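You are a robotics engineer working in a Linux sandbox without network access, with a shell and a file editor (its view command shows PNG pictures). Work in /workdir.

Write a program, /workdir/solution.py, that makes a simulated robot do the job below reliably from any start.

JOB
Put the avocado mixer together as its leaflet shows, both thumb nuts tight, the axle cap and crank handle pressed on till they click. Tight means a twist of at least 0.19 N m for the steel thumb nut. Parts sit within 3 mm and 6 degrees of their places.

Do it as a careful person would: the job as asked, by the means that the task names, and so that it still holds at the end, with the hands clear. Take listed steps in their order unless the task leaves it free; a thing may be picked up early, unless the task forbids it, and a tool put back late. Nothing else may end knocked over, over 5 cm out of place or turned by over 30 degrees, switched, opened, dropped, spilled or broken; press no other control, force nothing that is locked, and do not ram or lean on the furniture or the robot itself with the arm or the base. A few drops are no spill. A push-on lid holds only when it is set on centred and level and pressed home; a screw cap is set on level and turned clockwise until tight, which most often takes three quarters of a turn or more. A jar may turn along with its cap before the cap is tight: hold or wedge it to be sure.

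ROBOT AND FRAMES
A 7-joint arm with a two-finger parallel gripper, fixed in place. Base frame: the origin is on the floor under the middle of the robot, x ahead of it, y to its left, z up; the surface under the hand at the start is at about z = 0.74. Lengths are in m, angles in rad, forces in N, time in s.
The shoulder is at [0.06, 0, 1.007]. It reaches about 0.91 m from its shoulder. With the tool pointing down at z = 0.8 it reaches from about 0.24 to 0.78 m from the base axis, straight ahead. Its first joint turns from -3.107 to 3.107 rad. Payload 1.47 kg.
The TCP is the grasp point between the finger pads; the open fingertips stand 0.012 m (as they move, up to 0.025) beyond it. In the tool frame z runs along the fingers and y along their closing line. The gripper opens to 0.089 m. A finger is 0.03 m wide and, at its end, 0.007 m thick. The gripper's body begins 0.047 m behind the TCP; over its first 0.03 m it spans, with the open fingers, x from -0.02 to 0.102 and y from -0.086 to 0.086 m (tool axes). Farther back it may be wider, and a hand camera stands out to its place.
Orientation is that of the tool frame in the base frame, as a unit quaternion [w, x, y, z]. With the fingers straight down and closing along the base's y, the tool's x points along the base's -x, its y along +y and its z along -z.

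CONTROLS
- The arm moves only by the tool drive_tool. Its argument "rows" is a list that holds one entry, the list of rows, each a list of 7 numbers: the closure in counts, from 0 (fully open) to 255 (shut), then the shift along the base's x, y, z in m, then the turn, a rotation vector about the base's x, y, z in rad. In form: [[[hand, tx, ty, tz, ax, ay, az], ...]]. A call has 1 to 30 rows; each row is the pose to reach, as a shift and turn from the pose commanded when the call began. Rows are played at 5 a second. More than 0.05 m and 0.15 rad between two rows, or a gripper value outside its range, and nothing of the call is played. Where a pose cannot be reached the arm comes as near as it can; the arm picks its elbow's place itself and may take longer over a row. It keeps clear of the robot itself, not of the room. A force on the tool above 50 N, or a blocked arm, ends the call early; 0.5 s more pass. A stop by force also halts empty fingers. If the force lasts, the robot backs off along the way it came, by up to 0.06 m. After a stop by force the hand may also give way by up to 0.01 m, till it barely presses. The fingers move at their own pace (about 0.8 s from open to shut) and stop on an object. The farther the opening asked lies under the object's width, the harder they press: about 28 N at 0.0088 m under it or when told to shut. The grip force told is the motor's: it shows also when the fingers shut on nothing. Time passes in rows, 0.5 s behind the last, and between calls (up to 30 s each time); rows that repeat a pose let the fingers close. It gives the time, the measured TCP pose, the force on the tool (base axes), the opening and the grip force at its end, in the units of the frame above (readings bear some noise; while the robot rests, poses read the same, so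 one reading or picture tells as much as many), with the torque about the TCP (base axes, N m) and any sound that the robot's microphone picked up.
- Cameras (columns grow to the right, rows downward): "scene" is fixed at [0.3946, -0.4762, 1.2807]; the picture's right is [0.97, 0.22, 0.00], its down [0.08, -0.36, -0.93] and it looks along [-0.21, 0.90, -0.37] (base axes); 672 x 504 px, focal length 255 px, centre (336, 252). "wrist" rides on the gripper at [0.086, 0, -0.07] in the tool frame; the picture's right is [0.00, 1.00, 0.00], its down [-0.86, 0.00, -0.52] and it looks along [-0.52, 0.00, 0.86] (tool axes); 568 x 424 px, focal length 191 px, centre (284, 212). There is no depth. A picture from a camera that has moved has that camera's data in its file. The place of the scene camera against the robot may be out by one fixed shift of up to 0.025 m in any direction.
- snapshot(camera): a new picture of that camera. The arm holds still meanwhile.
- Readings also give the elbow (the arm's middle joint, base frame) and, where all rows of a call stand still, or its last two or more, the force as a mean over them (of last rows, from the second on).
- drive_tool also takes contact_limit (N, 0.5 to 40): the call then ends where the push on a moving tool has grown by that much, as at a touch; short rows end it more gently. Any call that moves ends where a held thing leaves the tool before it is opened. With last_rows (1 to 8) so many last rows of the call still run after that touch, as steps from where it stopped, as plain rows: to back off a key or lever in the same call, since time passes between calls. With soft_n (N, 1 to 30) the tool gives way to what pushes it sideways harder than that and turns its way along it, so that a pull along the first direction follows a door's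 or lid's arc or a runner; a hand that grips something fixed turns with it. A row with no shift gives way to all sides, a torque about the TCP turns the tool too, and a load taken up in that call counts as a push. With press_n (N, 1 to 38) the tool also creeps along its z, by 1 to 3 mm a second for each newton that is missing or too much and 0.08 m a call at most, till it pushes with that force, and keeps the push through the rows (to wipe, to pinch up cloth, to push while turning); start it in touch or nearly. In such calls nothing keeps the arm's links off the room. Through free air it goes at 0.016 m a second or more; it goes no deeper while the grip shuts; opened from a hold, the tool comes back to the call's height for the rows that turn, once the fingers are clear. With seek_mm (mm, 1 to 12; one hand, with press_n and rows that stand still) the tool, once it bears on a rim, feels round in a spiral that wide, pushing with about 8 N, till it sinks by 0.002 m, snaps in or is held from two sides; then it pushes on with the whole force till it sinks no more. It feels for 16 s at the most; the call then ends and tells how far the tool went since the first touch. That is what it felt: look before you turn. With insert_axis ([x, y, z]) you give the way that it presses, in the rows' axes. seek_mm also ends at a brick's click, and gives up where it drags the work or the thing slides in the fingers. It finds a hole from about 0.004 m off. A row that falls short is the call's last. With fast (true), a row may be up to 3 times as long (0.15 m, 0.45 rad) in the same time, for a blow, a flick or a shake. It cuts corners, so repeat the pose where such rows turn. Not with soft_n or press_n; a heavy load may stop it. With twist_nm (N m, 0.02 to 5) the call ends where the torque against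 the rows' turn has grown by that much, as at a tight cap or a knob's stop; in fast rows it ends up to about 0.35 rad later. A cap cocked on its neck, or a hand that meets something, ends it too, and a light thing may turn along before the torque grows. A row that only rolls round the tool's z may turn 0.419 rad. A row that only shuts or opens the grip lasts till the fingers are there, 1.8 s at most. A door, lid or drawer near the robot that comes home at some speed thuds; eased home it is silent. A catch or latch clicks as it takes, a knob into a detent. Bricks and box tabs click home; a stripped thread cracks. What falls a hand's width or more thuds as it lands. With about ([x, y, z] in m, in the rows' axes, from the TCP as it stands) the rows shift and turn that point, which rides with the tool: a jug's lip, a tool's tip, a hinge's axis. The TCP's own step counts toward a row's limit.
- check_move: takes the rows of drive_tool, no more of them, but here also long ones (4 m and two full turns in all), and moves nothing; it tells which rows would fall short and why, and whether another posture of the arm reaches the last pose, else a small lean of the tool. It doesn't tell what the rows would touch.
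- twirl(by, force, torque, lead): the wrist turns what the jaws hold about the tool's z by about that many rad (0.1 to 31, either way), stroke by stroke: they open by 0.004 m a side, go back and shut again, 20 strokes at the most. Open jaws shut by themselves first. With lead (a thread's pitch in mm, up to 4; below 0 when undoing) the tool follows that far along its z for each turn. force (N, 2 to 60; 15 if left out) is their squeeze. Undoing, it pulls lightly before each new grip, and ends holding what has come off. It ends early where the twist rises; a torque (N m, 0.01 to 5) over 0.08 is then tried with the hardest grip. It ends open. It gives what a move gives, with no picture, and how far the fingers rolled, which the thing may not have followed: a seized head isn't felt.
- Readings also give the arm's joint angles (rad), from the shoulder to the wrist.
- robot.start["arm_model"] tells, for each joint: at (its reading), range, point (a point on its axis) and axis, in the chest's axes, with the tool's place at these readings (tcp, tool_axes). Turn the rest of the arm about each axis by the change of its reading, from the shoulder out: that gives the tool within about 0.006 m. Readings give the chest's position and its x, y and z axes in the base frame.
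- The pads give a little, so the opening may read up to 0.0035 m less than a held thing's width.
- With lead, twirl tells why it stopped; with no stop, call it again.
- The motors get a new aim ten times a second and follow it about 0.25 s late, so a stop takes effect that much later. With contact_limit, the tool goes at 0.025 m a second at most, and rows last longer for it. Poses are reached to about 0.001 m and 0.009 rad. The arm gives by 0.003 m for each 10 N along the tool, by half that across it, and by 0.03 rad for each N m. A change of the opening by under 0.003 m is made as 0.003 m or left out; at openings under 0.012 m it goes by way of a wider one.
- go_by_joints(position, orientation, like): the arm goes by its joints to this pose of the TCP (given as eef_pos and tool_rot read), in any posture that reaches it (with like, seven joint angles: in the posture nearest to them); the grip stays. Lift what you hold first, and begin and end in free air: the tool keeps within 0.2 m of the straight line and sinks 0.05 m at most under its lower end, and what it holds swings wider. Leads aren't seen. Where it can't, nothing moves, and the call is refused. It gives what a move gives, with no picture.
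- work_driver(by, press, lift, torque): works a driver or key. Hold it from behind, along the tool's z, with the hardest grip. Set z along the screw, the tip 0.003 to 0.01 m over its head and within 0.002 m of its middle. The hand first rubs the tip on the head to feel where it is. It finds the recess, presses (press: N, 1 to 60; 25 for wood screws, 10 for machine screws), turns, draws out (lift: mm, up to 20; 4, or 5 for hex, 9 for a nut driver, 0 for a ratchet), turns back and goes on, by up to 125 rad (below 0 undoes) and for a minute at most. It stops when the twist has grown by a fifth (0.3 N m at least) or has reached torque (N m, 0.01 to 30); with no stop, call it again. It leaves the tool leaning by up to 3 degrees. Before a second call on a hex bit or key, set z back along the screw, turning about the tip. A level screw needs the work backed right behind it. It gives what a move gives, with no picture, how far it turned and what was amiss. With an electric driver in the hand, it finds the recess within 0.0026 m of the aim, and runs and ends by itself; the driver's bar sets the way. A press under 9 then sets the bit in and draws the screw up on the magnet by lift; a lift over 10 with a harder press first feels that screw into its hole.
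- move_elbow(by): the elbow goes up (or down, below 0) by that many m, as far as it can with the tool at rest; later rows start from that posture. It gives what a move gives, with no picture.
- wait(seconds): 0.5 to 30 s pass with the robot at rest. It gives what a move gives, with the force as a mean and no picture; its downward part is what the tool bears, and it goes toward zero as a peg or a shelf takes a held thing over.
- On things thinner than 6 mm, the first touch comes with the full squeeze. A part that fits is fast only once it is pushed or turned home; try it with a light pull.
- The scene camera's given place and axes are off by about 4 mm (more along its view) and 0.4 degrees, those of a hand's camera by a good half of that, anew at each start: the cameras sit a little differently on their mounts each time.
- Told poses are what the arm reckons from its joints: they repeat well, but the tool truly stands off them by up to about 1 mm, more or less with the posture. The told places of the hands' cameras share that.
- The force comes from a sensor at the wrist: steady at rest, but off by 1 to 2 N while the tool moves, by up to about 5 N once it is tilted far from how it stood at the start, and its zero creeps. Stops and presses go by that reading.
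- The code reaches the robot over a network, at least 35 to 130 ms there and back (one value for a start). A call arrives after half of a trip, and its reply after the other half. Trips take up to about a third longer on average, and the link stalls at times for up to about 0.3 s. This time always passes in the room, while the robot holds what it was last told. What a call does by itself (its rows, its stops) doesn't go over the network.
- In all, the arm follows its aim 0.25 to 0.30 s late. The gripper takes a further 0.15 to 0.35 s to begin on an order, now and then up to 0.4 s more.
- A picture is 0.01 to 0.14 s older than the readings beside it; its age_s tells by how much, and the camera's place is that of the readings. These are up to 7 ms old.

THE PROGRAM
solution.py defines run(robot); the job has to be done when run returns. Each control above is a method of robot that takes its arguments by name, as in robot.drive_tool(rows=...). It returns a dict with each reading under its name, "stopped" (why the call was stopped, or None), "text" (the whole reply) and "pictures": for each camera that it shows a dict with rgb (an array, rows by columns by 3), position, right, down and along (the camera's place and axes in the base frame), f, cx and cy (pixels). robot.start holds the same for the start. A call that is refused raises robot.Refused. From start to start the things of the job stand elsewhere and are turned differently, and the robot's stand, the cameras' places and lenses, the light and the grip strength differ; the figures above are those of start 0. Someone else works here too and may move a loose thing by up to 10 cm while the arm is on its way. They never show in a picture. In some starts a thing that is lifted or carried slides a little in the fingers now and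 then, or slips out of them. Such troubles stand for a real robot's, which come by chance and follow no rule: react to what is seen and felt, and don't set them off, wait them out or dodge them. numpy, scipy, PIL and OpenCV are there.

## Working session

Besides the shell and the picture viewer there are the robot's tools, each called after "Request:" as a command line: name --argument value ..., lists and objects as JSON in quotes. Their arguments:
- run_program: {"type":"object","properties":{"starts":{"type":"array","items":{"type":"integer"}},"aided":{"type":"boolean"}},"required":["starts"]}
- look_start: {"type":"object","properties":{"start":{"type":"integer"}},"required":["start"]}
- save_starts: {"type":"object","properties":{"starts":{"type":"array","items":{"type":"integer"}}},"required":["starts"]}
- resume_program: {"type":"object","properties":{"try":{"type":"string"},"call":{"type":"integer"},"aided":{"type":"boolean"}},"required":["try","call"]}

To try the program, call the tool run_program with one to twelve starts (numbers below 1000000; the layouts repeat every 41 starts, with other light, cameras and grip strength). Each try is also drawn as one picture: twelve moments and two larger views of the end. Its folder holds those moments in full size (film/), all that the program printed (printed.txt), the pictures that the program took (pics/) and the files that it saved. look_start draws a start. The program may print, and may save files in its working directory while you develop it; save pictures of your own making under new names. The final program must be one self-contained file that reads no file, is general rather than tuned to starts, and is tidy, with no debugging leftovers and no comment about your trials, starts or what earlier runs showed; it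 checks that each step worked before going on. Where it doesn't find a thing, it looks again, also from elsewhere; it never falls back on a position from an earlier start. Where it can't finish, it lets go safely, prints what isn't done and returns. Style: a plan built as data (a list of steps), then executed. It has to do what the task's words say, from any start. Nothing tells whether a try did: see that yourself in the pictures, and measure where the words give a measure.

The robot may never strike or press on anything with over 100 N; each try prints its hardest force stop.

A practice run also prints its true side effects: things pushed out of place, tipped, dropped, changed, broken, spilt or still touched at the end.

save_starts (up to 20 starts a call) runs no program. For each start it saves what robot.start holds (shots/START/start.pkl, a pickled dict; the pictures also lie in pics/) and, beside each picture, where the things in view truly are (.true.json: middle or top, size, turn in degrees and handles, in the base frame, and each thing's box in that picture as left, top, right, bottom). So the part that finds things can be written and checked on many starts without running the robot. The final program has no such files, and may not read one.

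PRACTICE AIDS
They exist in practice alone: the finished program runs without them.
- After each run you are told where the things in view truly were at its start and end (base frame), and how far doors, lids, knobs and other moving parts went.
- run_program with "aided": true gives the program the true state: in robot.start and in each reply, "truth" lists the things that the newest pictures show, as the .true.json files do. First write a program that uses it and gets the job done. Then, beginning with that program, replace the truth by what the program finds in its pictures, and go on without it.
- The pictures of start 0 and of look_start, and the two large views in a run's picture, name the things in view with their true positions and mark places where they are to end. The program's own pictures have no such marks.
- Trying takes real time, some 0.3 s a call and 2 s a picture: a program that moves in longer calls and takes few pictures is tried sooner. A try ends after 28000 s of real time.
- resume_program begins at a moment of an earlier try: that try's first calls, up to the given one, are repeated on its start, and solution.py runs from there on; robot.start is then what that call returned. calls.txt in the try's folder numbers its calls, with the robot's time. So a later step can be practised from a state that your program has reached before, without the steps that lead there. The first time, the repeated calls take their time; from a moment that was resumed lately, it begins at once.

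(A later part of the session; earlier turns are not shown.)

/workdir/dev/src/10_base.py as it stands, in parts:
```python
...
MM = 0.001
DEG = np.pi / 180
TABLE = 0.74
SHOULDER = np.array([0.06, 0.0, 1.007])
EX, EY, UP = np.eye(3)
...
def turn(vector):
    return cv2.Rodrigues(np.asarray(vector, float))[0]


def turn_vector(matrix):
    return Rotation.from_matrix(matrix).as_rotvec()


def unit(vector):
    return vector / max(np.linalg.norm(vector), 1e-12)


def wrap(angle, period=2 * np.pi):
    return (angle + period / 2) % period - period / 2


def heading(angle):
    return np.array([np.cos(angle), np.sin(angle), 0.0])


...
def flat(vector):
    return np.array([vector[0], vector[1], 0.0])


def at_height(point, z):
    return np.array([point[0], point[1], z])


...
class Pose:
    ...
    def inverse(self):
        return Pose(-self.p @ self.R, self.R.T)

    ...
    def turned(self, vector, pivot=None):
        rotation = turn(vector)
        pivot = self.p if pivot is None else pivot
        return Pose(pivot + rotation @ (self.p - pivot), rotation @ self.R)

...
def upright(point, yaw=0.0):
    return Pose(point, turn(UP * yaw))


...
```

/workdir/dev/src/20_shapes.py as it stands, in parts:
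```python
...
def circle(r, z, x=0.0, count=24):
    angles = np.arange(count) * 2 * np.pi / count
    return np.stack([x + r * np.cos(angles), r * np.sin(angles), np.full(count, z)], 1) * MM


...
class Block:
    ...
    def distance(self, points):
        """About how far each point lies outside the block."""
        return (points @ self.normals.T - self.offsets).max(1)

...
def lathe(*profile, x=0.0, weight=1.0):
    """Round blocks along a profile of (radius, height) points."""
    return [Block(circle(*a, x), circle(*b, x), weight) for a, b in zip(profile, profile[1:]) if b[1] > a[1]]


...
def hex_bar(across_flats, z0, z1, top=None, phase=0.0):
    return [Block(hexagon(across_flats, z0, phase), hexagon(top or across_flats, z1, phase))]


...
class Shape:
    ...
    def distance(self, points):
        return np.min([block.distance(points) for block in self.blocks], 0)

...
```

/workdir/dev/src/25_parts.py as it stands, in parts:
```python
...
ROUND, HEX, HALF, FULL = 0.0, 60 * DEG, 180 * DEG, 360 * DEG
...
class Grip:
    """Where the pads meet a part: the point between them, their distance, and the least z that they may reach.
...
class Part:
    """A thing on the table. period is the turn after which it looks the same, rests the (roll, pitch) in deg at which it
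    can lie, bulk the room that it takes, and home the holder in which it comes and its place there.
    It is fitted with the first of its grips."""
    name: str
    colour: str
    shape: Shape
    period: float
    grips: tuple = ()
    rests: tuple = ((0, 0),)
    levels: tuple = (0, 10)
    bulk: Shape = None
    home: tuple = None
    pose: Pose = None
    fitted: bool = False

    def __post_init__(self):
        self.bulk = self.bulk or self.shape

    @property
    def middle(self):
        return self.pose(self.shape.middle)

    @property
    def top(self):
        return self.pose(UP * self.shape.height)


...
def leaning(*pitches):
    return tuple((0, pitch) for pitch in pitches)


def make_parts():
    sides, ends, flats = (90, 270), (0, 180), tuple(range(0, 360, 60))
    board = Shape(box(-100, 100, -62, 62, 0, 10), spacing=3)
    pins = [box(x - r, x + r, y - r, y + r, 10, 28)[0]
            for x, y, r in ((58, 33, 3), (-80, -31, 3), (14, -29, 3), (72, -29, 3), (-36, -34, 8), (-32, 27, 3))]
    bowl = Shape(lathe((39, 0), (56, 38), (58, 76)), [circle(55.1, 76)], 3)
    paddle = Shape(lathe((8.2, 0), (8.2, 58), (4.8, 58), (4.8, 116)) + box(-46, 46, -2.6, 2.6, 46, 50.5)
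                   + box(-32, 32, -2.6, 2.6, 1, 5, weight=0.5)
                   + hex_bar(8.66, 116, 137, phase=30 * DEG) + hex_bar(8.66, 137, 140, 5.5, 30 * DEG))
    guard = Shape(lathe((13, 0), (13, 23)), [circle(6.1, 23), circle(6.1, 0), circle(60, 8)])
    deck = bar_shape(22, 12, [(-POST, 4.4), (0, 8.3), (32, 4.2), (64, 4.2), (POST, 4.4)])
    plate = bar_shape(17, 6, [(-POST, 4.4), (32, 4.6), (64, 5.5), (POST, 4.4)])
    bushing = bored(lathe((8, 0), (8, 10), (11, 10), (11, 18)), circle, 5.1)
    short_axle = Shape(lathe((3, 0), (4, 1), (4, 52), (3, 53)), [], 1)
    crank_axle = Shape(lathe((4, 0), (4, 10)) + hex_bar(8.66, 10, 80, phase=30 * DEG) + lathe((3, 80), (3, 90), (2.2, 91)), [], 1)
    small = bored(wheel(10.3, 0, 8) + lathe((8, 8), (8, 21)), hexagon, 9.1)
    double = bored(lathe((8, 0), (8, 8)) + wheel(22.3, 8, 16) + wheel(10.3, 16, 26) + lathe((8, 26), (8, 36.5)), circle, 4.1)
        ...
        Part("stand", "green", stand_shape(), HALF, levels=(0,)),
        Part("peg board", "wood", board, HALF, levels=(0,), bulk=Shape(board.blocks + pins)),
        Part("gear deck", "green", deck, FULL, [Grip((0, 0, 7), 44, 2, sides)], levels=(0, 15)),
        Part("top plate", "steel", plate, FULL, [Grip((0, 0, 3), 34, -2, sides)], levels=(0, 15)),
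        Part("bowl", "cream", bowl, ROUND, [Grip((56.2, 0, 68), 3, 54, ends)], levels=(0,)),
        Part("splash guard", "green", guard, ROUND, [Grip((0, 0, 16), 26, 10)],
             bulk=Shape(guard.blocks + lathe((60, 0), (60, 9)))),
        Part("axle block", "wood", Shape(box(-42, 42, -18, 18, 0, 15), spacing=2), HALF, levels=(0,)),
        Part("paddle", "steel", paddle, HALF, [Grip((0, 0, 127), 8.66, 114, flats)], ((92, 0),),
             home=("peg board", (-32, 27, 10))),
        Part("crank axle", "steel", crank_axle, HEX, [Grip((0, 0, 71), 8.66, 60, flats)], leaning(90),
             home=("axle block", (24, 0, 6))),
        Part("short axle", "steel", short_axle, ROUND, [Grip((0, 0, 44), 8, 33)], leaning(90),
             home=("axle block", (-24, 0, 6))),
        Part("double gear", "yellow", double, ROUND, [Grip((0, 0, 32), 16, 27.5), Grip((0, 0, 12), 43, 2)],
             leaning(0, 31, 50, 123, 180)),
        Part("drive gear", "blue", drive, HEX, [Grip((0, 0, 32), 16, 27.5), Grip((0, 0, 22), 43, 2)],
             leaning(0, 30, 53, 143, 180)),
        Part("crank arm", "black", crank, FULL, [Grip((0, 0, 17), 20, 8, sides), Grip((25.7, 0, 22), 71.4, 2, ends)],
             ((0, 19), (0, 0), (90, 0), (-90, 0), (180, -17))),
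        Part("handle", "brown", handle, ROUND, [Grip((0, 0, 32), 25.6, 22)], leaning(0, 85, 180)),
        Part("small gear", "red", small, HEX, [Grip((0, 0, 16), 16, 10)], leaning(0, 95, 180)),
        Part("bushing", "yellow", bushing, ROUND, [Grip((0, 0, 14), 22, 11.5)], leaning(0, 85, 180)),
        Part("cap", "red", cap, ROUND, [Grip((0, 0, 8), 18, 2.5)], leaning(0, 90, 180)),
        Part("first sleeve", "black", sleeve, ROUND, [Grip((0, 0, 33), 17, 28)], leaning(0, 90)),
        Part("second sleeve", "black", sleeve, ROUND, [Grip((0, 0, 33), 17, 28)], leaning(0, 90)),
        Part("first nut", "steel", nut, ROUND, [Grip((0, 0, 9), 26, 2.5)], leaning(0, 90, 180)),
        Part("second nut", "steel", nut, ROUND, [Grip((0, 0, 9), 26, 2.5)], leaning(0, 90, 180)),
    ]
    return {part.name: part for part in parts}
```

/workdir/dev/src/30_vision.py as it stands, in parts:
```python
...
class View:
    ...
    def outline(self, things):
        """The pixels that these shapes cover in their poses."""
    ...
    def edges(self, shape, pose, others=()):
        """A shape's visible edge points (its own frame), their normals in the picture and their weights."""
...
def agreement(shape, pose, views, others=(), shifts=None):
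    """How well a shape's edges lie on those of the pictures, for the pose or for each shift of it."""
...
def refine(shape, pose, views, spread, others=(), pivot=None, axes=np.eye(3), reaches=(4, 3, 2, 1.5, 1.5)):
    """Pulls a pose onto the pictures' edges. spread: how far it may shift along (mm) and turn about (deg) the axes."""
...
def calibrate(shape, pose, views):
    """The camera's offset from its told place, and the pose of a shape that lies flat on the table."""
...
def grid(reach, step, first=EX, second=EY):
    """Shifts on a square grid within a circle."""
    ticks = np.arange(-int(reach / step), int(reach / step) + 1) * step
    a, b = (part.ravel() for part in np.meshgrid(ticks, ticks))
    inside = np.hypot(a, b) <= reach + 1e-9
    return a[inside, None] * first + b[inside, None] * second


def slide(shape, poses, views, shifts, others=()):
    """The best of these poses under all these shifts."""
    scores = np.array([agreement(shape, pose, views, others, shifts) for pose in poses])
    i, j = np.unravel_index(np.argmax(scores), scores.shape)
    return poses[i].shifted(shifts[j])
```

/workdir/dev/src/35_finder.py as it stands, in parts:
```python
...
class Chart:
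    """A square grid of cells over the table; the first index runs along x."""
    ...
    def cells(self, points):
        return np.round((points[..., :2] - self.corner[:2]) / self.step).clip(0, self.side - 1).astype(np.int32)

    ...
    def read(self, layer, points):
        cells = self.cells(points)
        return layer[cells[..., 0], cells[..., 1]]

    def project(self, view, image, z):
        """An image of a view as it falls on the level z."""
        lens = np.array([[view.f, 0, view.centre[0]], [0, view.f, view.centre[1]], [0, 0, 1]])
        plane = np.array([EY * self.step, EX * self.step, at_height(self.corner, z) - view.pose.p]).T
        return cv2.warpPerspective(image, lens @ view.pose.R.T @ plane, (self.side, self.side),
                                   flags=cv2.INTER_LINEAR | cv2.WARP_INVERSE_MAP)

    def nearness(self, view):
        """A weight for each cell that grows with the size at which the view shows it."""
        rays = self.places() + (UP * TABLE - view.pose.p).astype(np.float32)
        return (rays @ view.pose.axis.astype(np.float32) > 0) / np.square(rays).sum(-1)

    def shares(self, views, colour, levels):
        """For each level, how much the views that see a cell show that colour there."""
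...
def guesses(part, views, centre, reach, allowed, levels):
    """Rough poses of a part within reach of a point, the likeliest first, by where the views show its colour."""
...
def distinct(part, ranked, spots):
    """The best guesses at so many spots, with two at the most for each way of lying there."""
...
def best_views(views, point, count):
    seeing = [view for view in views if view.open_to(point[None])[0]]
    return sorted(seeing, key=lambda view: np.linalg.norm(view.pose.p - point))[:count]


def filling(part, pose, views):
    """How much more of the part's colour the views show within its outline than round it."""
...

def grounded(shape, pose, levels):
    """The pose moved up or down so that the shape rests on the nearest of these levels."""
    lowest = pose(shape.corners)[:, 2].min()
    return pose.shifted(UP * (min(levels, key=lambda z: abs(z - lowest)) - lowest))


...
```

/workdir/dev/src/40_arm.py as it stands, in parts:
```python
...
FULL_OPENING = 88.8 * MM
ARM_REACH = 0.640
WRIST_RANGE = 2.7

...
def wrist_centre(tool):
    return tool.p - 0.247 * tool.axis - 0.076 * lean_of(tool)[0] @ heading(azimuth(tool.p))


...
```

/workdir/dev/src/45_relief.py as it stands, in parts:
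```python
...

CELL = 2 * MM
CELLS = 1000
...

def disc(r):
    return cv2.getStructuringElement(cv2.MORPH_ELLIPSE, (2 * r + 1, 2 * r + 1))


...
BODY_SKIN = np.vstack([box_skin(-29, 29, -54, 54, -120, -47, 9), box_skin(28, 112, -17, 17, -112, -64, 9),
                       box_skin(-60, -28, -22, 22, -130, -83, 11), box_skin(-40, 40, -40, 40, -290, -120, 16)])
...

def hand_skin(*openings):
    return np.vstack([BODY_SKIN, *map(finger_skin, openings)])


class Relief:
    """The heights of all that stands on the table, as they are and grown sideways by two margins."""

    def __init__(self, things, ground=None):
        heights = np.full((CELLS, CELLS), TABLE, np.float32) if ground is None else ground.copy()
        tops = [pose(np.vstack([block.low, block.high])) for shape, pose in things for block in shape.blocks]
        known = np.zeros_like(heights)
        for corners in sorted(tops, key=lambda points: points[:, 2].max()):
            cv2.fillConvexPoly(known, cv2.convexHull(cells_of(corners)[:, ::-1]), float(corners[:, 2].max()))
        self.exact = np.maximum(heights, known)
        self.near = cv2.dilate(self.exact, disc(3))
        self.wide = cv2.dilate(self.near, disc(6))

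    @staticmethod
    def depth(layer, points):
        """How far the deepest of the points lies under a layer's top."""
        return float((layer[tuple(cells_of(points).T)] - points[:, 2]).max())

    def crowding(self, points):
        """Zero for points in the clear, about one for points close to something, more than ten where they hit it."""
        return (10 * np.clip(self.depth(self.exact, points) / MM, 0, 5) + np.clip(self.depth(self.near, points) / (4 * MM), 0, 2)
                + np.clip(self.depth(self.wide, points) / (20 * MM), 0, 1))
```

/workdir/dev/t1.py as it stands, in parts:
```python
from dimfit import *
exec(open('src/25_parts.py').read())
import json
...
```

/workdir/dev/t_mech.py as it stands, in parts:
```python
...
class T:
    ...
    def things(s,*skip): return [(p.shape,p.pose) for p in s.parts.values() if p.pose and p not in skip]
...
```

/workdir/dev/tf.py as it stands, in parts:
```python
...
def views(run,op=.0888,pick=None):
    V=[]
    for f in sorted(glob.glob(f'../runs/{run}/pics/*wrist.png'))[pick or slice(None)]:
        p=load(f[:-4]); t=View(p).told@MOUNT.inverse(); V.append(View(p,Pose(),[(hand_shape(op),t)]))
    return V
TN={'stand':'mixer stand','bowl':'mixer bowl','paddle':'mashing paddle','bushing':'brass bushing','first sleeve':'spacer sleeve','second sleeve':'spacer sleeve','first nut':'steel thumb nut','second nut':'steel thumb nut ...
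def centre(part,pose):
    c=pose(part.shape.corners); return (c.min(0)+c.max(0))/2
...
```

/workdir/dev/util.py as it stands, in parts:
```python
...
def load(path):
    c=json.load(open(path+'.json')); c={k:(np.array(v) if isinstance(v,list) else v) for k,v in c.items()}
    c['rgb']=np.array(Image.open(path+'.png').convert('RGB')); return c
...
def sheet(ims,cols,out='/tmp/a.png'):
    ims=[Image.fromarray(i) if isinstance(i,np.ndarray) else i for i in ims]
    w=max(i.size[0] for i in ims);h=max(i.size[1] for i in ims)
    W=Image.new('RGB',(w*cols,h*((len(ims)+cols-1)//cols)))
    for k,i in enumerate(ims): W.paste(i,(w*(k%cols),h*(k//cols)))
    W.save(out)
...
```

View /tmp/a.png

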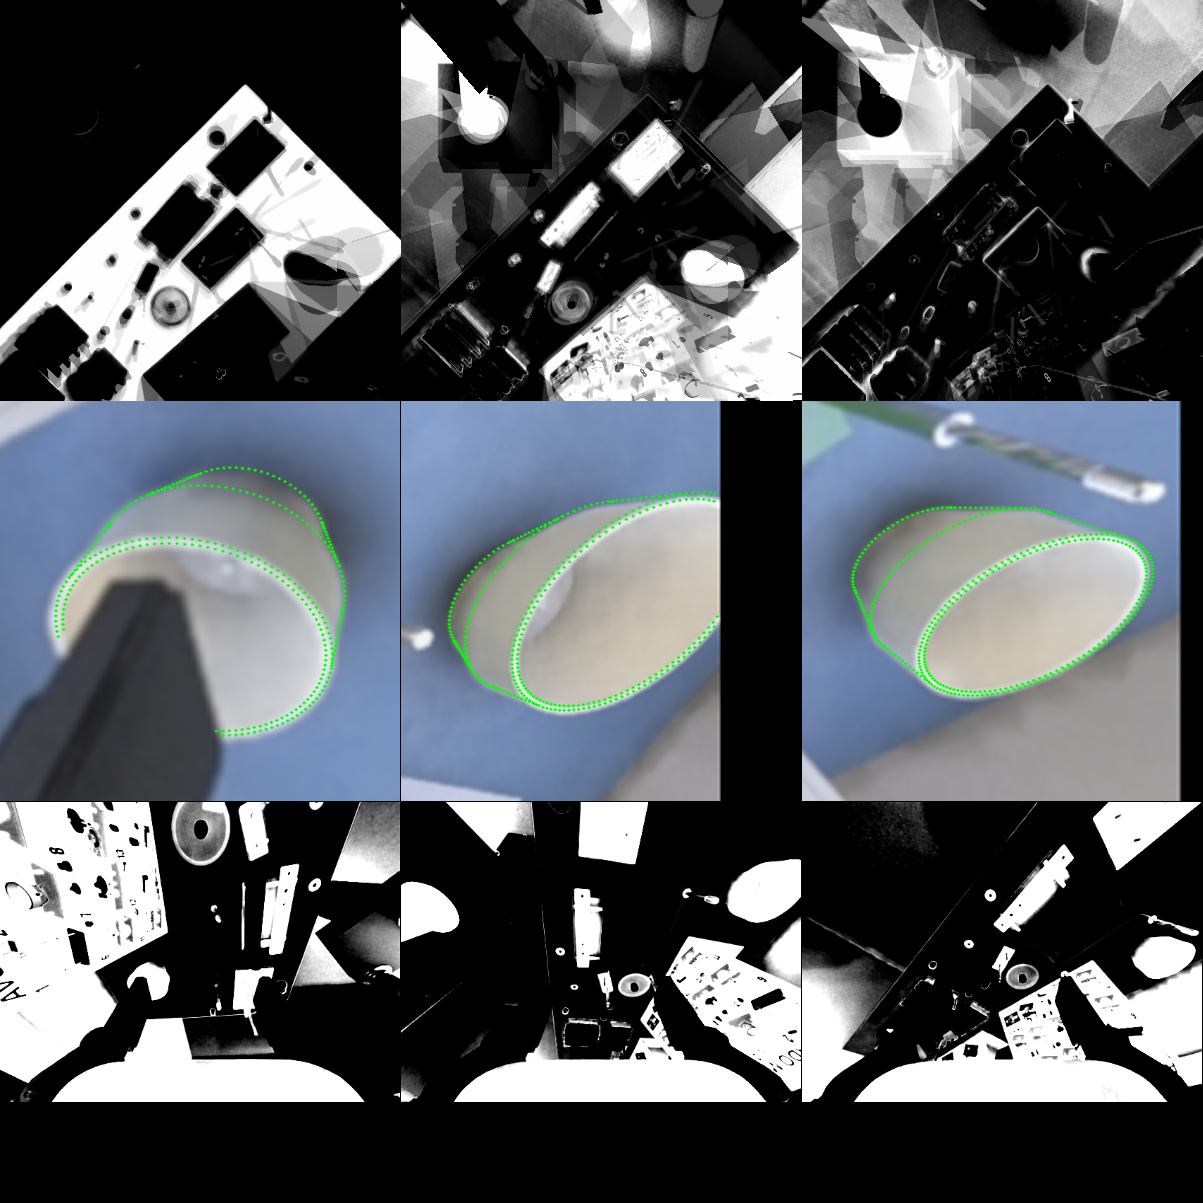

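```bash
cd /workdir/dev; cat t_b.py; python - <<'E'
s=open('src/35_finder.py').read()
a=s.index("def grounded(")
s=s[:a]+'''def likeness(part, pose, views, others):
    """How well a pose fits the views in edges and colour; parts are more often found the way they come."""
    usual = abs(pose.tilt - np.hypot(*part.rests[0]) * DEG) < 10 * DEG
    return agreement(part.shape, pose, views, others) * filling(part, pose, views) * (1 if usual else 0.93)


def settle(part, pose, views, others):
    """Pulls a rough pose of a resting part onto the edges."""
    lean = 8 if 0.1 < pose.tilt < 3 else 3 if part.period == FULL else 0.3
    spin = 12 if part.period > HEX or lean == 8 else 0.01
    pose = slide(part.shape, [pose], views, grid(0.2 * part.shape.size, 0.04 * part.shape.size), others)
    return refine(part.shape, pose, views, (4, 4, 1, lean, lean, spin), others, reaches=(4, 3, 2, 1.5))


def best_phase(part, pose, views, others):
    """A hexagonal part's pose, turned about its axis to where the corners show."""
    if part.period != HEX:
        return pose
    turns = [pose.turned(pose.axis * angle * DEG) for angle in range(-30, 30, 5)]
    return slide(part.shape, turns, views, grid(0.6 * MM, 0.3 * MM), others)


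def matches(part, views, centre, reach, allowed, others, levels, spots):
    """Poses of a part that fit the views, as (likeness, pose), the best first."""
    found = []
    for pose in distinct(part, guesses(part, views, centre, reach, allowed, levels), spots):
        chosen = best_views(views, pose(part.shape.middle), 3)
        if chosen:
            pose = settle(part, pose, chosen, nearby(others, pose.p))
            found.append((likeness(part, pose, chosen, nearby(others, pose.p)), pose))
    return sorted(found, key=lambda entry: -entry[0])


def nearby(things, point):
    return [(shape, pose) for shape, pose in things if np.linalg.norm(pose(shape.middle) - point) < shape.size + 0.06]
'''
open('src/35_finder.py','w').write(s)
s=open('src/45_relief.py').read()
a=s.index("CELL = 2"); b=s.index("def disc(")
s=s[:a]+"WORLD = Chart(SHOULDER, 0.98, 2 * MM)\n\n\n"+s[b:]
a=s.index("def hand_skin(")
s=s[:a]+'''def hand_skin(*openings):
    return np.vstack([BODY_SKIN, *map(finger_skin, openings)])


def forearm_skin(tool):
    """Points under the wrist and the forearm, with the elbow up."""
    wrist = wrist_centre(tool)
    span = min(np.linalg.norm(wrist - SHOULDER), UPPER_ARM + FOREARM)
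    back = unit(SHOULDER - wrist)
    side = unit(np.cross(back, UP))
    bend = np.arccos(np.clip((span ** 2 + FOREARM ** 2 - UPPER_ARM ** 2) / (2 * span * FOREARM), -1, 1))
    spine = wrist + np.arange(-0.03, 0.26, 0.03)[:, None] * (turn(side * bend) @ back)
    return np.vstack([spine + 0.055 * (np.sin(a) * side - np.cos(a) * UP) for a in (-1.2, -0.6, 0, 0.6, 1.2)])


def footprint(corners):
    return cv2.convexHull(WORLD.cells(corners)[:, ::-1])


def distance_to(mask):
    return cv2.distanceTransform(np.uint8(mask == 0), cv2.DIST_L2, 5) * WORLD.step


def carve(views, things):
    """The table's outline and the heights of all that isn't among the things, from where the views see bare table."""
    blue = WORLD.shares(views, "table", [TABLE])[0] > 0.5
    _, labels, stats, _ = cv2.connectedComponentsWithStats(cv2.morphologyEx(np.uint8(blue), cv2.MORPH_OPEN, disc(3)))
    pieces = np.isin(labels, 1 + np.flatnonzero(stats[1:, cv2.CC_STAT_AREA] > 0.1 * stats[1:, cv2.CC_STAT_AREA].max(initial=0)))
    top = np.zeros(blue.shape, np.uint8)
    if pieces.any():
        cv2.fillConvexPoly(top, cv2.convexHull(cv2.findNonZero(np.uint8(pieces))), 1)
    levels = np.array([0, 8, 16, 28, 45, 65, 90, 120, 160, 210, 270]) * MM
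    empty = np.zeros((len(levels) - 1, *top.shape), bool)
    for view in views:
        bare = np.uint8(view.colours["table"] > 128) | cv2.dilate(view.outline(things), disc(2))
        bare = cv2.morphologyEx(bare * view.clear, cv2.MORPH_OPEN, disc(2))
        near = WORLD.nearness(view) > 0.65 ** -2
        for layer, level in zip(empty, levels):
            layer |= near & (WORLD.project(view, bare, TABLE + level) > 0)
    heights = np.zeros(top.shape, np.float32)
    for layer, level in zip(empty, levels[1:]):
        heights[~layer & (heights > 0 if level > levels[1] else top > 0)] = level
    heights = np.minimum(heights, np.maximum(0.065, 1.8 * distance_to(heights == 0)))
    return top, TABLE + cv2.morphologyEx(heights, cv2.MORPH_OPEN, disc(1))


class Relief:
    """The heights of all that stands on the table: of the known things exactly, and of everything grown by two margins."""

    def __init__(self, things, ground):
        self.exact = np.full_like(ground, TABLE)
        tops = [pose(np.vstack([block.low, block.high])) for shape, pose in things for block in shape.blocks]
        for corners in sorted(tops, key=lambda points: points[:, 2].max()):
            cv2.fillConvexPoly(self.exact, footprint(corners), float(corners[:, 2].max()))
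        self.near = np.maximum(cv2.dilate(self.exact, disc(2)), ground)
        self.wide = cv2.dilate(self.near, disc(7))
        self.ground = ground

    @staticmethod
    def depth(layer, points):
        """How far the deepest of the points lies under a layer's top."""
        return float((WORLD.read(layer, points) - points[:, 2]).max())

    def crowding(self, points):
        """Zero for points in the clear, about one for points close to something, ten or more where they hit it."""
        depths = [self.depth(layer, points) / MM for layer in (self.exact, self.ground, self.near, self.wide)]
        return float(np.clip(np.array(depths) / (1, 10, 4, 20), 0, (5, 6, 1.5, 1)) @ (10, 1, 1, 1))
'''
open('src/45_relief.py','w').write(s)
s=open('src/40_arm.py').read()
s=s.replace("ARM_REACH = 0.640\n","UPPER_ARM, FOREARM = 0.298, 0.351\nARM_REACH = 0.640\n")
open('src/40_arm.py','w').write(s)
s=open('src/25_parts.py').read()
s=s.replace("lathe((8.2, 0), (8.2, 58), (4.8, 58), (4.8, 116))","lathe((8.2, 0), (8.2, 58), (4.8, 58), (4.8, 118))").replace("hex_bar(8.66, 116, 137,","hex_bar(8.66, 118, 137,").replace("Grip((0, 0, 127), 8.66, 114, flats)","Grip((0, 0, 129), 8.66, 120, flats)")
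open('src/25_parts.py','w').write(s)
E
cat > src/50_bench.py <<'E'


# ---------------------------------------------------------------- what is known of the table

class Bench:
    """The parts with their poses, and the lie of the land round them."""

    def __init__(self):
        self.parts = make_parts()
        self.stand = self.parts["stand"]
        self.top = np.ones((WORLD.side, WORLD.side), np.uint8)
        self.ground = np.full(self.top.shape, TABLE, np.float32)
        self.searched = self.top > 0

    def known(self, *skipped):
        return [part for part in self.parts.values() if part.pose and part not in skipped]

    def bulks(self, *skipped):
        return [(part.bulk, part.pose) for part in self.known(*skipped)]

    def screens(self, part):
        """The things that may hide some of a part."""
        return [(other.shape, other.pose) for other in self.known(part) if other.name != "bowl"]

    def relief(self, *skipped):
        return Relief(self.bulks(*skipped), self.ground)

    def note_table(self, views):
        """Limits the search for parts to the table top, a little overhang and what can be reached."""
        self.top, ground = carve(views, [])
        self.searched = ((distance_to(self.top) < 0.03) & (distance_to((ground == TABLE) & (self.top > 0)) < 0.075)
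                         & (np.linalg.norm(WORLD.places() - flat(SHOULDER), axis=-1) < 0.92))

    def note_ground(self, views):
        self.top, self.ground = carve(views, self.bulks())

    def clashes(self, part, pose):
        """Whether a part so posed would lie within another thing."""
        points = pose((part.shape.corners[::5] + part.shape.middle) / 2)
        inside = [shape.distance(other.inverse()(points)) < 1 * MM for shape, other in nearby(self.bulks(part), pose.p)]
        return bool(inside) and np.any(inside, 0).mean() > 0.3

    def search(self, part, views, centre, reach, spots=5, levels=None):
        """The best (likeness, pose) of a part within reach of a point, clear of the other things."""
        levels = levels or [TABLE + level * MM for level in part.levels]
        found = matches(part, views, centre, reach, lambda places: WORLD.read(self.searched, places),
                        self.screens(part), levels, spots)
        return next((entry for entry in found if not self.clashes(part, entry[1])), (0, None))

    def guests(self, holder):
        return [part for part in self.parts.values() if part.home and part.home[0] == holder.name and not part.handled]

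    def fill_holder(self, holder, views):
        """Turns a holder the way round in which its parts show in their places, and notes them there."""
        guests, options = self.guests(holder), []
        for pose in (holder.pose, holder.pose.turned(UP * HALF)):
            places = [upright(pose(np.array(guest.home[1]) * MM), pose.yaw) for guest in guests]
            fits = [agreement(guest.shape, place, best_views(views, place.p, 4), shifts=grid(3 * MM, 1 * MM)).max()
                    for guest, place in zip(guests, places)]
            options.append((sum(fits), pose, places))
        _, holder.pose, places = max(options, key=lambda option: option[0])
        for guest, place in zip(guests, places):
            guest.pose = place

    def find_missing(self, views, centre, reach):
        for part in self.parts.values():
            if part.pose is None and (part.handled or not part.home):
                score, pose = self.search(part, views, centre, reach)
                if score > 0.12:
                    part.pose = pose
                    if self.guests(part):
                        self.fill_holder(part, views)
E
sed -i 's/    fitted: bool = False/    handled: bool = False\n    fitted: bool = False/' src/25_parts.py
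python - <<'E'
s=open('src/25_parts.py').read()
cap='''        Part("cap", "red", cap, ROUND, [Grip((0, 0, 8), 18, 2.5)], leaning(0, 90, 180)),\n'''
s=s.replace(cap,'').replace('''        Part("small gear"''',cap+'''        Part("small gear"''')
open('src/25_parts.py','w').write(s)
E
cat > tb.py <<'E'
from tf import *
def draw(B,c=None):
    R=B.relief(); im=cv2.applyColorMap(np.uint8(np.clip((np.maximum(R.exact,B.ground)-TABLE)/.27,0,1)**.5*255),cv2.COLORMAP_VIRIDIS)[...,::-1].copy()
    im[(B.top==0)&(R.exact==TABLE)]=60
    for p in B.known():
        for b in p.bulk.blocks: cv2.polylines(im,[footprint(p.pose(np.vstack([b.low,b.high])))],True,(255,255,255),1)
    o=tuple(WORLD.cells(SHOULDER)[::-1].tolist())
    cv2.circle(im,o,int(.65/WORLD.step),(255,80,80),1)
    return np.ascontiguousarray(im[380:,430:][:560,:540])
def survey(V):
    B=Bench(); B.note_table(V); c=SHOULDER+.45*heading(55*DEG)
    B.stand.pose=B.search(B.stand,V,c,.6)[1]
    cor,B.stand.pose=calibrate(B.stand.shape,B.stand.pose,best_views(V,B.stand.pose.p,5))
    for v in V: v.pose=v.told@cor
    B.find_missing(V,c,.6); B.note_ground(V); return B
if __name__=='__main__':
  ims=[]
  for s in map(int,sys.argv[1:]):
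    T=pickle.load(open(f'../runs/009_start{s}/truth.pkl','rb')); V=views(f'009_start{s}'); t0=time.time()
    B=survey(V); out=''
    for p in B.parts.values():
        tr=[t for t in T if t['name']==TN.get(p.name,p.name)]
        if not p.pose: out+=' %s MISSING;'%p.name
        elif tr:
            t=min(tr,key=lambda t:np.linalg.norm(centre(p,p.pose)-t['centre'])); e=np.linalg.norm(centre(p,p.pose)-t['centre'])/MM
            if e>4 or abs(p.pose.tilt/DEG-t['tilt'])>8 or (p.period==FULL and abs(wrap(p.pose.yaw-t['yaw']*DEG))>.2): out+=' %s e%.0f tilt %.0f/%d yaw %.0f/%.0f;'%(p.name,e,p.pose.tilt/DEG,t['tilt'],p.pose.yaw/DEG,t['yaw'])
    print(s,'%.0fs'%(time.time()-t0),out); ims.append(draw(B)); pickle.dump(({n:(p.pose.p,p.pose.R) for n,p in B.parts.items() if p.pose},B.top,B.ground),open(f'/tmp/bench{s}.pkl','wb'))
  sheet(ims,4)
E
python tb.py 1 2 3 4 5 8 11 16
```

```text
def f3(v): return '['+' '.join('%.2f'%x for x in v)+']'
def run(robot):
    a=Arm(robot); a.closure=255; z0=a.here.p[2]
    def nut():
        T=robot.snapshot(camera='wrist')['truth']
        return [(t['yaw'],t['centre'][2]) for t in T if 'nut' in t['name'] and t['centre'][2]>.85]
    def log(tag,n=4):
        tz=[a.reply['ft_torque'][2]]
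        for i in range(n): a.rest(); tz.append(a.reply['ft_torque'][2])
        print(tag,'yaw %.1f'%(a.here.yaw/DEG),f3(tz),'w=%.1f'%(a.opening/MM),str(a.reply['stopped'])[:50],nut())
    a.aim=pointing_down(a.here.p,a.here.yaw); log('start')
    for k in range(9):
        a.play([a.aim.turned(-UP*.06*i) for i in range(1,3)]); log('tight')
    a.set_opening(.033); log('open',1)
    a.read(robot.twirl(by=1.5,force=60,lead=1.2,torque=.3)); print(a.reply['text'][-120:]); log('twirl',1)
    a.read(robot.twirl(by=1.5,force=60,lead=1.2,torque=.6)); print(a.reply['text'][-120:]); log('twirl',1)
1 28s  stand e7 tilt 0/0 yaw 83/-97; gear deck e7 tilt 5/5 yaw -36/-36; top plate e7 tilt 2/0 yaw -56/-56; bowl e7 tilt 0/0 yaw 0/47; splash guard e8 tilt 0/0 yaw -0/-43; paddle e8 tilt 0/0 yaw -45/-45; crank axle e7 tilt 0/0 yaw -48/-48; short axle e7 tilt 0/0 yaw -48/-48; double gear e5 tilt 0/0 yaw -0/64; small gear e10 tilt 0/0 yaw 0/-107; bushing e9 tilt 0/0 yaw 0/138; first sleeve e9 tilt 0/0 yaw -0/-142; second sleeve e8 tilt 0/0 yaw 0/-43; first nut e8 tilt 0/0 yaw -0/-92; second nut e7 tilt 0/0 yaw -0/-16;
2 42s  bowl MISSING; drive gear e5 tilt 54/54 yaw -66/84; second nut e155 tilt 0/0 yaw 0/-60;
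3 34s  paddle e5 tilt 0/0 yaw -42/-42; double gear e4 tilt 49/46 yaw -134/133; first nut e103 tilt 0/0 yaw 0/-152;
4 34s  bowl MISSING; crank axle e4 tilt 0/0 yaw -55/-55; second nut e8 tilt 180/0 yaw 180/-117;
5 45s  stand e6 tilt 0/0 yaw 53/-127; top plate e8 tilt 6/0 yaw -50/-50; bushing e2 tilt 180/0 yaw 180/69;
8 33s  bowl e23 tilt 0/0 yaw 0/-29; splash guard e5 tilt 0/0 yaw -0/-49; paddle e5 tilt 0/0 yaw -45/-45; crank arm e4 tilt 89/90 yaw 153/153; first nut e99 tilt 0/0 yaw 0/-97;
11 39s  paddle e5 tilt 0/0 yaw -45/-45; second nut e8 tilt 0/0 yaw -0/-173;
16 41s  small gear e12 tilt 98/97 yaw -85/-99;
```

View /tmp/a.png

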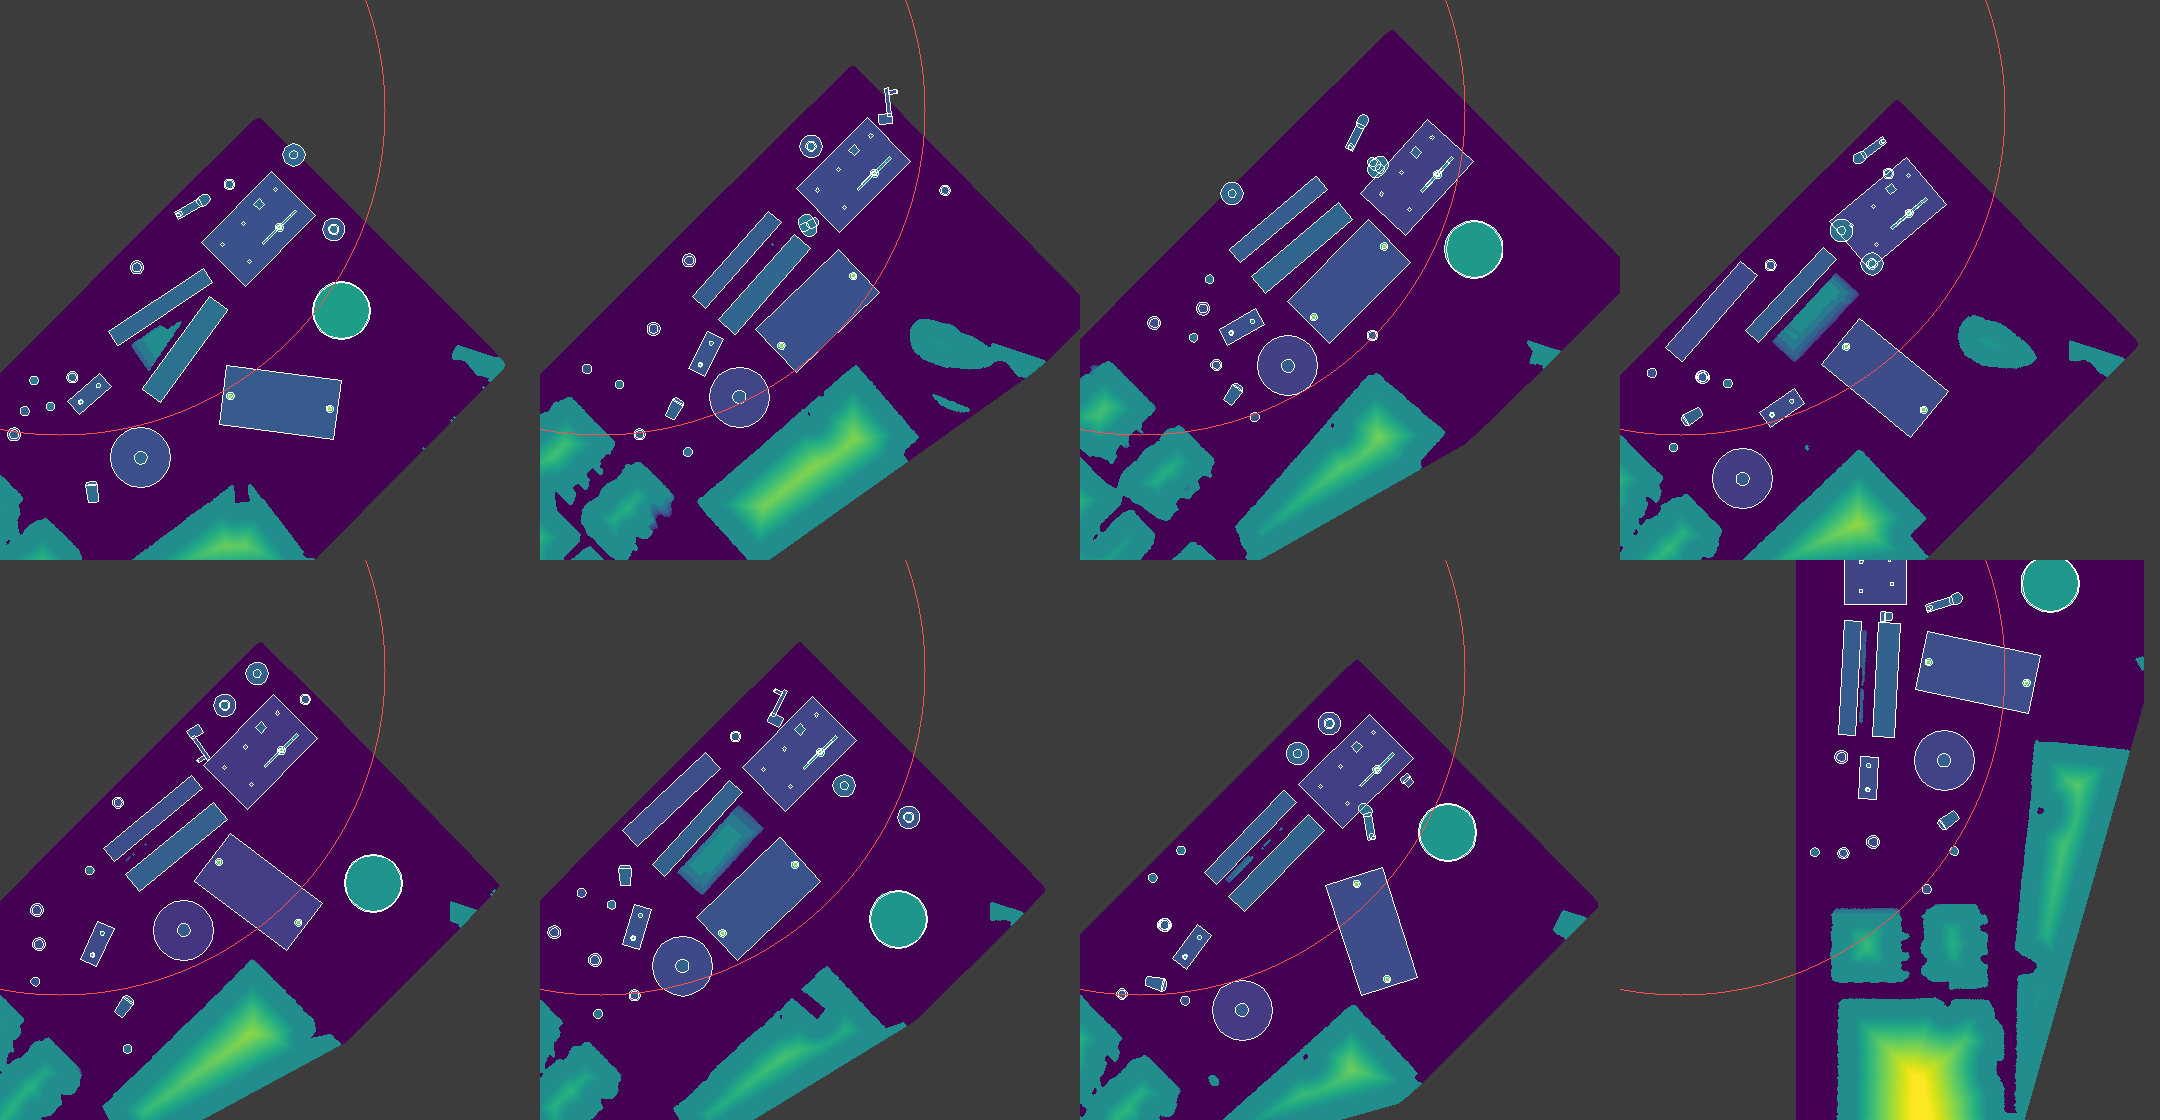

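```bash
cd /workdir/dev; cat > v6.py <<'E'
from tb import *
for s in (1,2,4,8):
    T=pickle.load(open(f'../runs/009_start{s}/truth.pkl','rb')); V=views(f'009_start{s}')
    B=Bench(); B.note_table(V); c=SHOULDER+.45*heading(55*DEG)
    po=B.search(B.stand,V,c,.6)[1]; t=[t for t in T if t['name']=='mixer stand'][0]
    cor,p2=calibrate(B.stand.shape,po,best_views(views(f'009_start{s}'),po.p,5)); print(s,po.p,p2.p,t['centre'],cor.p/MM,turn_vector(cor.R)/MM)
    t=np.array([t for t in T if t['name']=='mixer bowl'][0]['centre']); p=B.parts['bowl']
    G=guesses(p,V,c,.6,lambda x:WORLD.read(B.searched,x),[TABLE])
    print([('%.2f'%a,((b.p-t)[:2]/MM).round()) for a,b in G])
    po=upright(at_height(t,TABLE)); W=best_views(V,t,3); print(agreement(p.shape,po,W),filling(p,po,W))
E
python v6.py; cat ../runs/007_start0/printed.txt ../runs/008_start0/printed.txt | cut -c1-220 | head -30
```

```text
1 [0.64405386 0.44141846 0.74665714] [0.64396906 0.43947714 0.74665714] [0.644, 0.439, 0.831] [-0.03746451  0.33578082 -0.1380287 ] [4.17600515 1.22731541 5.60780541]
[('0.55', array([  46., -381.])), ('0.51', array([  36., -361.])), ('0.51', array([  61., -395.])), ('0.47', array([2., 1.])), ('0.46', array([-107., -197.]))]
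0.5478221377585389 0.4705482930973468
2 [0.46102926 0.43360437 0.74155085] [0.46157567 0.43362124 0.74155085] [0.46, 0.435, 0.831] [-1.14810018 -0.06256457 -0.04603646] [1.62121978 0.95758    5.77625107]
[('0.49', array([-105., -414.])), ('0.47', array([-263., -186.])), ('0.43', array([-278., -206.])), ('0.43', array([-283., -181.])), ('0.43', array([-1., -3.]))]
0.6252537122074968 0.7344041207974734
4 [0.59623208 0.40907358 0.7393597 ] [0.59578586 0.40893878 0.7393597 ] [0.596, 0.408, 0.831] [1.14211641 0.39063072 1.63351228] [ 1.30446781 -0.24613303  0.21419148]
[('0.45', array([ 276., -484.])), ('0.44', array([ -26., -390.])), ('0.43', array([-210., -197.])), ('0.43', array([33., 21.])), ('0.43', array([-230., -211.]))]
0.6501863103668664 0.7463474408186284
8 [0.51666395 0.31640258 0.74230591] [0.51729963 0.3160839  0.74230591] [0.516, 0.315, 0.831] [ 0.27891096  0.95251855 -3.19814388] [-4.09529632 -4.82010703 -1.12119362]
[('0.47', array([ -95., -397.])), ('0.44', array([-268., -189.])), ('0.44', array([ -95., -372.])), ('0.43', array([29., 29.])), ('0.41', array([14., 15.]))]
0.5997611332749659 0.6343710283264232
cmd [0.2 0.  0. ] err [-0.4 -0.7 -0.2] [ 1.463 -0.339 -0.908  2.594 -0.374  0.794 -1.215] 6.0
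cmd [0.4 0.  0. ] err [-0.7 -0.6 -0.2] [ 1.463 -0.339 -0.908  2.594 -0.374  0.794 -1.215] 6.8
cmd [0.6 0.  0. ] err [-0.8 -0.6 -0.2] [ 1.463 -0.339 -0.908  2.594 -0.374  0.794 -1.215] 7.5
cmd [0.8 0.  0. ] err [-1.1 -0.6 -0.2] [ 1.463 -0.339 -0.908  2.594 -0.374  0.794 -1.215] 8.3
cmd [1. 0. 0.] err [-0.1 -0.5  0. ] [ 1.464 -0.335 -0.911  2.59  -0.37   0.794 -1.218] 9.1
cmd [1.2 0.  0. ] err [-0.4 -0.5  0. ] [ 1.464 -0.335 -0.911  2.59  -0.37   0.794 -1.218] 9.9
cmd [1.4 0.  0. ] err [-0.6 -0.5  0. ] [ 1.464 -0.335 -0.911  2.59  -0.37   0.794 -1.218] 10.6
cmd [1.6 0.  0. ] err [-0.8 -0.5  0. ] [ 1.464 -0.335 -0.911  2.59  -0.37   0.794 -1.218] 11.4
cmd [1.8 0.  0. ] err [-1.  -0.5  0. ] [ 1.464 -0.335 -0.911  2.59  -0.37   0.794 -1.218] 12.2
cmd [2. 0. 0.] err [-0.2 -0.3 -0.1] [ 1.466 -0.33  -0.913  2.587 -0.367  0.792 -1.222] 13.0
cmd [2.2 0.  0. ] err [-0.5 -0.4 -0.2] [ 1.466 -0.33  -0.913  2.588 -0.367  0.792 -1.222] 13.8
cmd [2.4 0.  0. ] err [-0.7 -0.4 -0.2] [ 1.466 -0.33  -0.913  2.588 -0.367  0.792 -1.222] 14.6
back
cmd [2.1 0.  0. ] err [-0.4 -0.4 -0.2] [ 1.466 -0.33  -0.913  2.588 -0.367  0.792 -1.222] 15.3
cmd [1.8 0.  0. ] err [-0.1 -0.4 -0.2] [ 1.466 -0.33  -0.913  2.588 -0.367  0.792 -1.222] 16.1
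cmd [1.5 0.  0. ] err [-0.7 -0.6 -0.3] [ 1.464 -0.335 -0.909  2.592 -0.37   0.794 -1.218] 16.9
cmd [1.2 0.  0. ] err [-0.4 -0.4 -0.2] [ 1.464 -0.335 -0.911  2.59  -0.37   0.794 -1.218] 17.7
cmd [0.9 0.  0. ] err [-0.1 -0.4 -0.2] [ 1.464 -0.335 -0.911  2.59  -0.37   0.794 -1.218] 18.5
cmd [0.6 0.  0. ] err [ 0.2 -0.4 -0.2] [ 1.464 -0.335 -0.911  2.59  -0.37   0.794 -1.218] 19.2
cmd [0.3 0.  0. ] err [-0.3 -0.8 -0.3] [ 1.461 -0.339 -0.908  2.594 -0.372  0.794 -1.215] 20.0
cmd [0. 0. 0.] err [ 0.1 -0.8 -0.2] [ 1.461 -0.339 -0.908  2.594 -0.372  0.794 -1.215] 20.8
updown
cmd [ 0.  0. 10.] err [-0.3 -0.7  0.2] [ 1.445 -0.368 -0.883  2.581 -0.382  0.834 -1.204] 21.6
cmd [0. 0. 0.] err [-0.2 -0.9  0. ] [ 1.457 -0.337 -0.902  2.594 -0.368  0.796 -1.218] 22.4
cmd [ 0.  0. 10.] err [ 0.1 -0.8  0.6] [ 1.466 -0.377 -0.904  2.58  -0.396  0.84  -1.194] 23.1
cmd [0. 0. 0.] err [-0.8 -1.  -0.2] [ 1.477 -0.347 -0.923  2.594 -0.386  0.799 -1.204] 23.9
cmd [ 0.  0. 10.] err [-0.3 -0.7 -0.1] [ 1.463 -0.374 -0.899  2.581 -0.393  0.836 -1.196] 24.7
cmd [0. 0. 0.] err [-0.4 -0.9 -0.2] [ 1.475 -0.342 -0.92   2.594 -0.38   0.798 -1.21 ] 25.5
slow
cmd [ 0.  0. 10.] err [ 0.1 -0.9  0.1] [ 1.459 -0.372 -0.897  2.58  -0.389  0.836 -1.201] 28.1
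```

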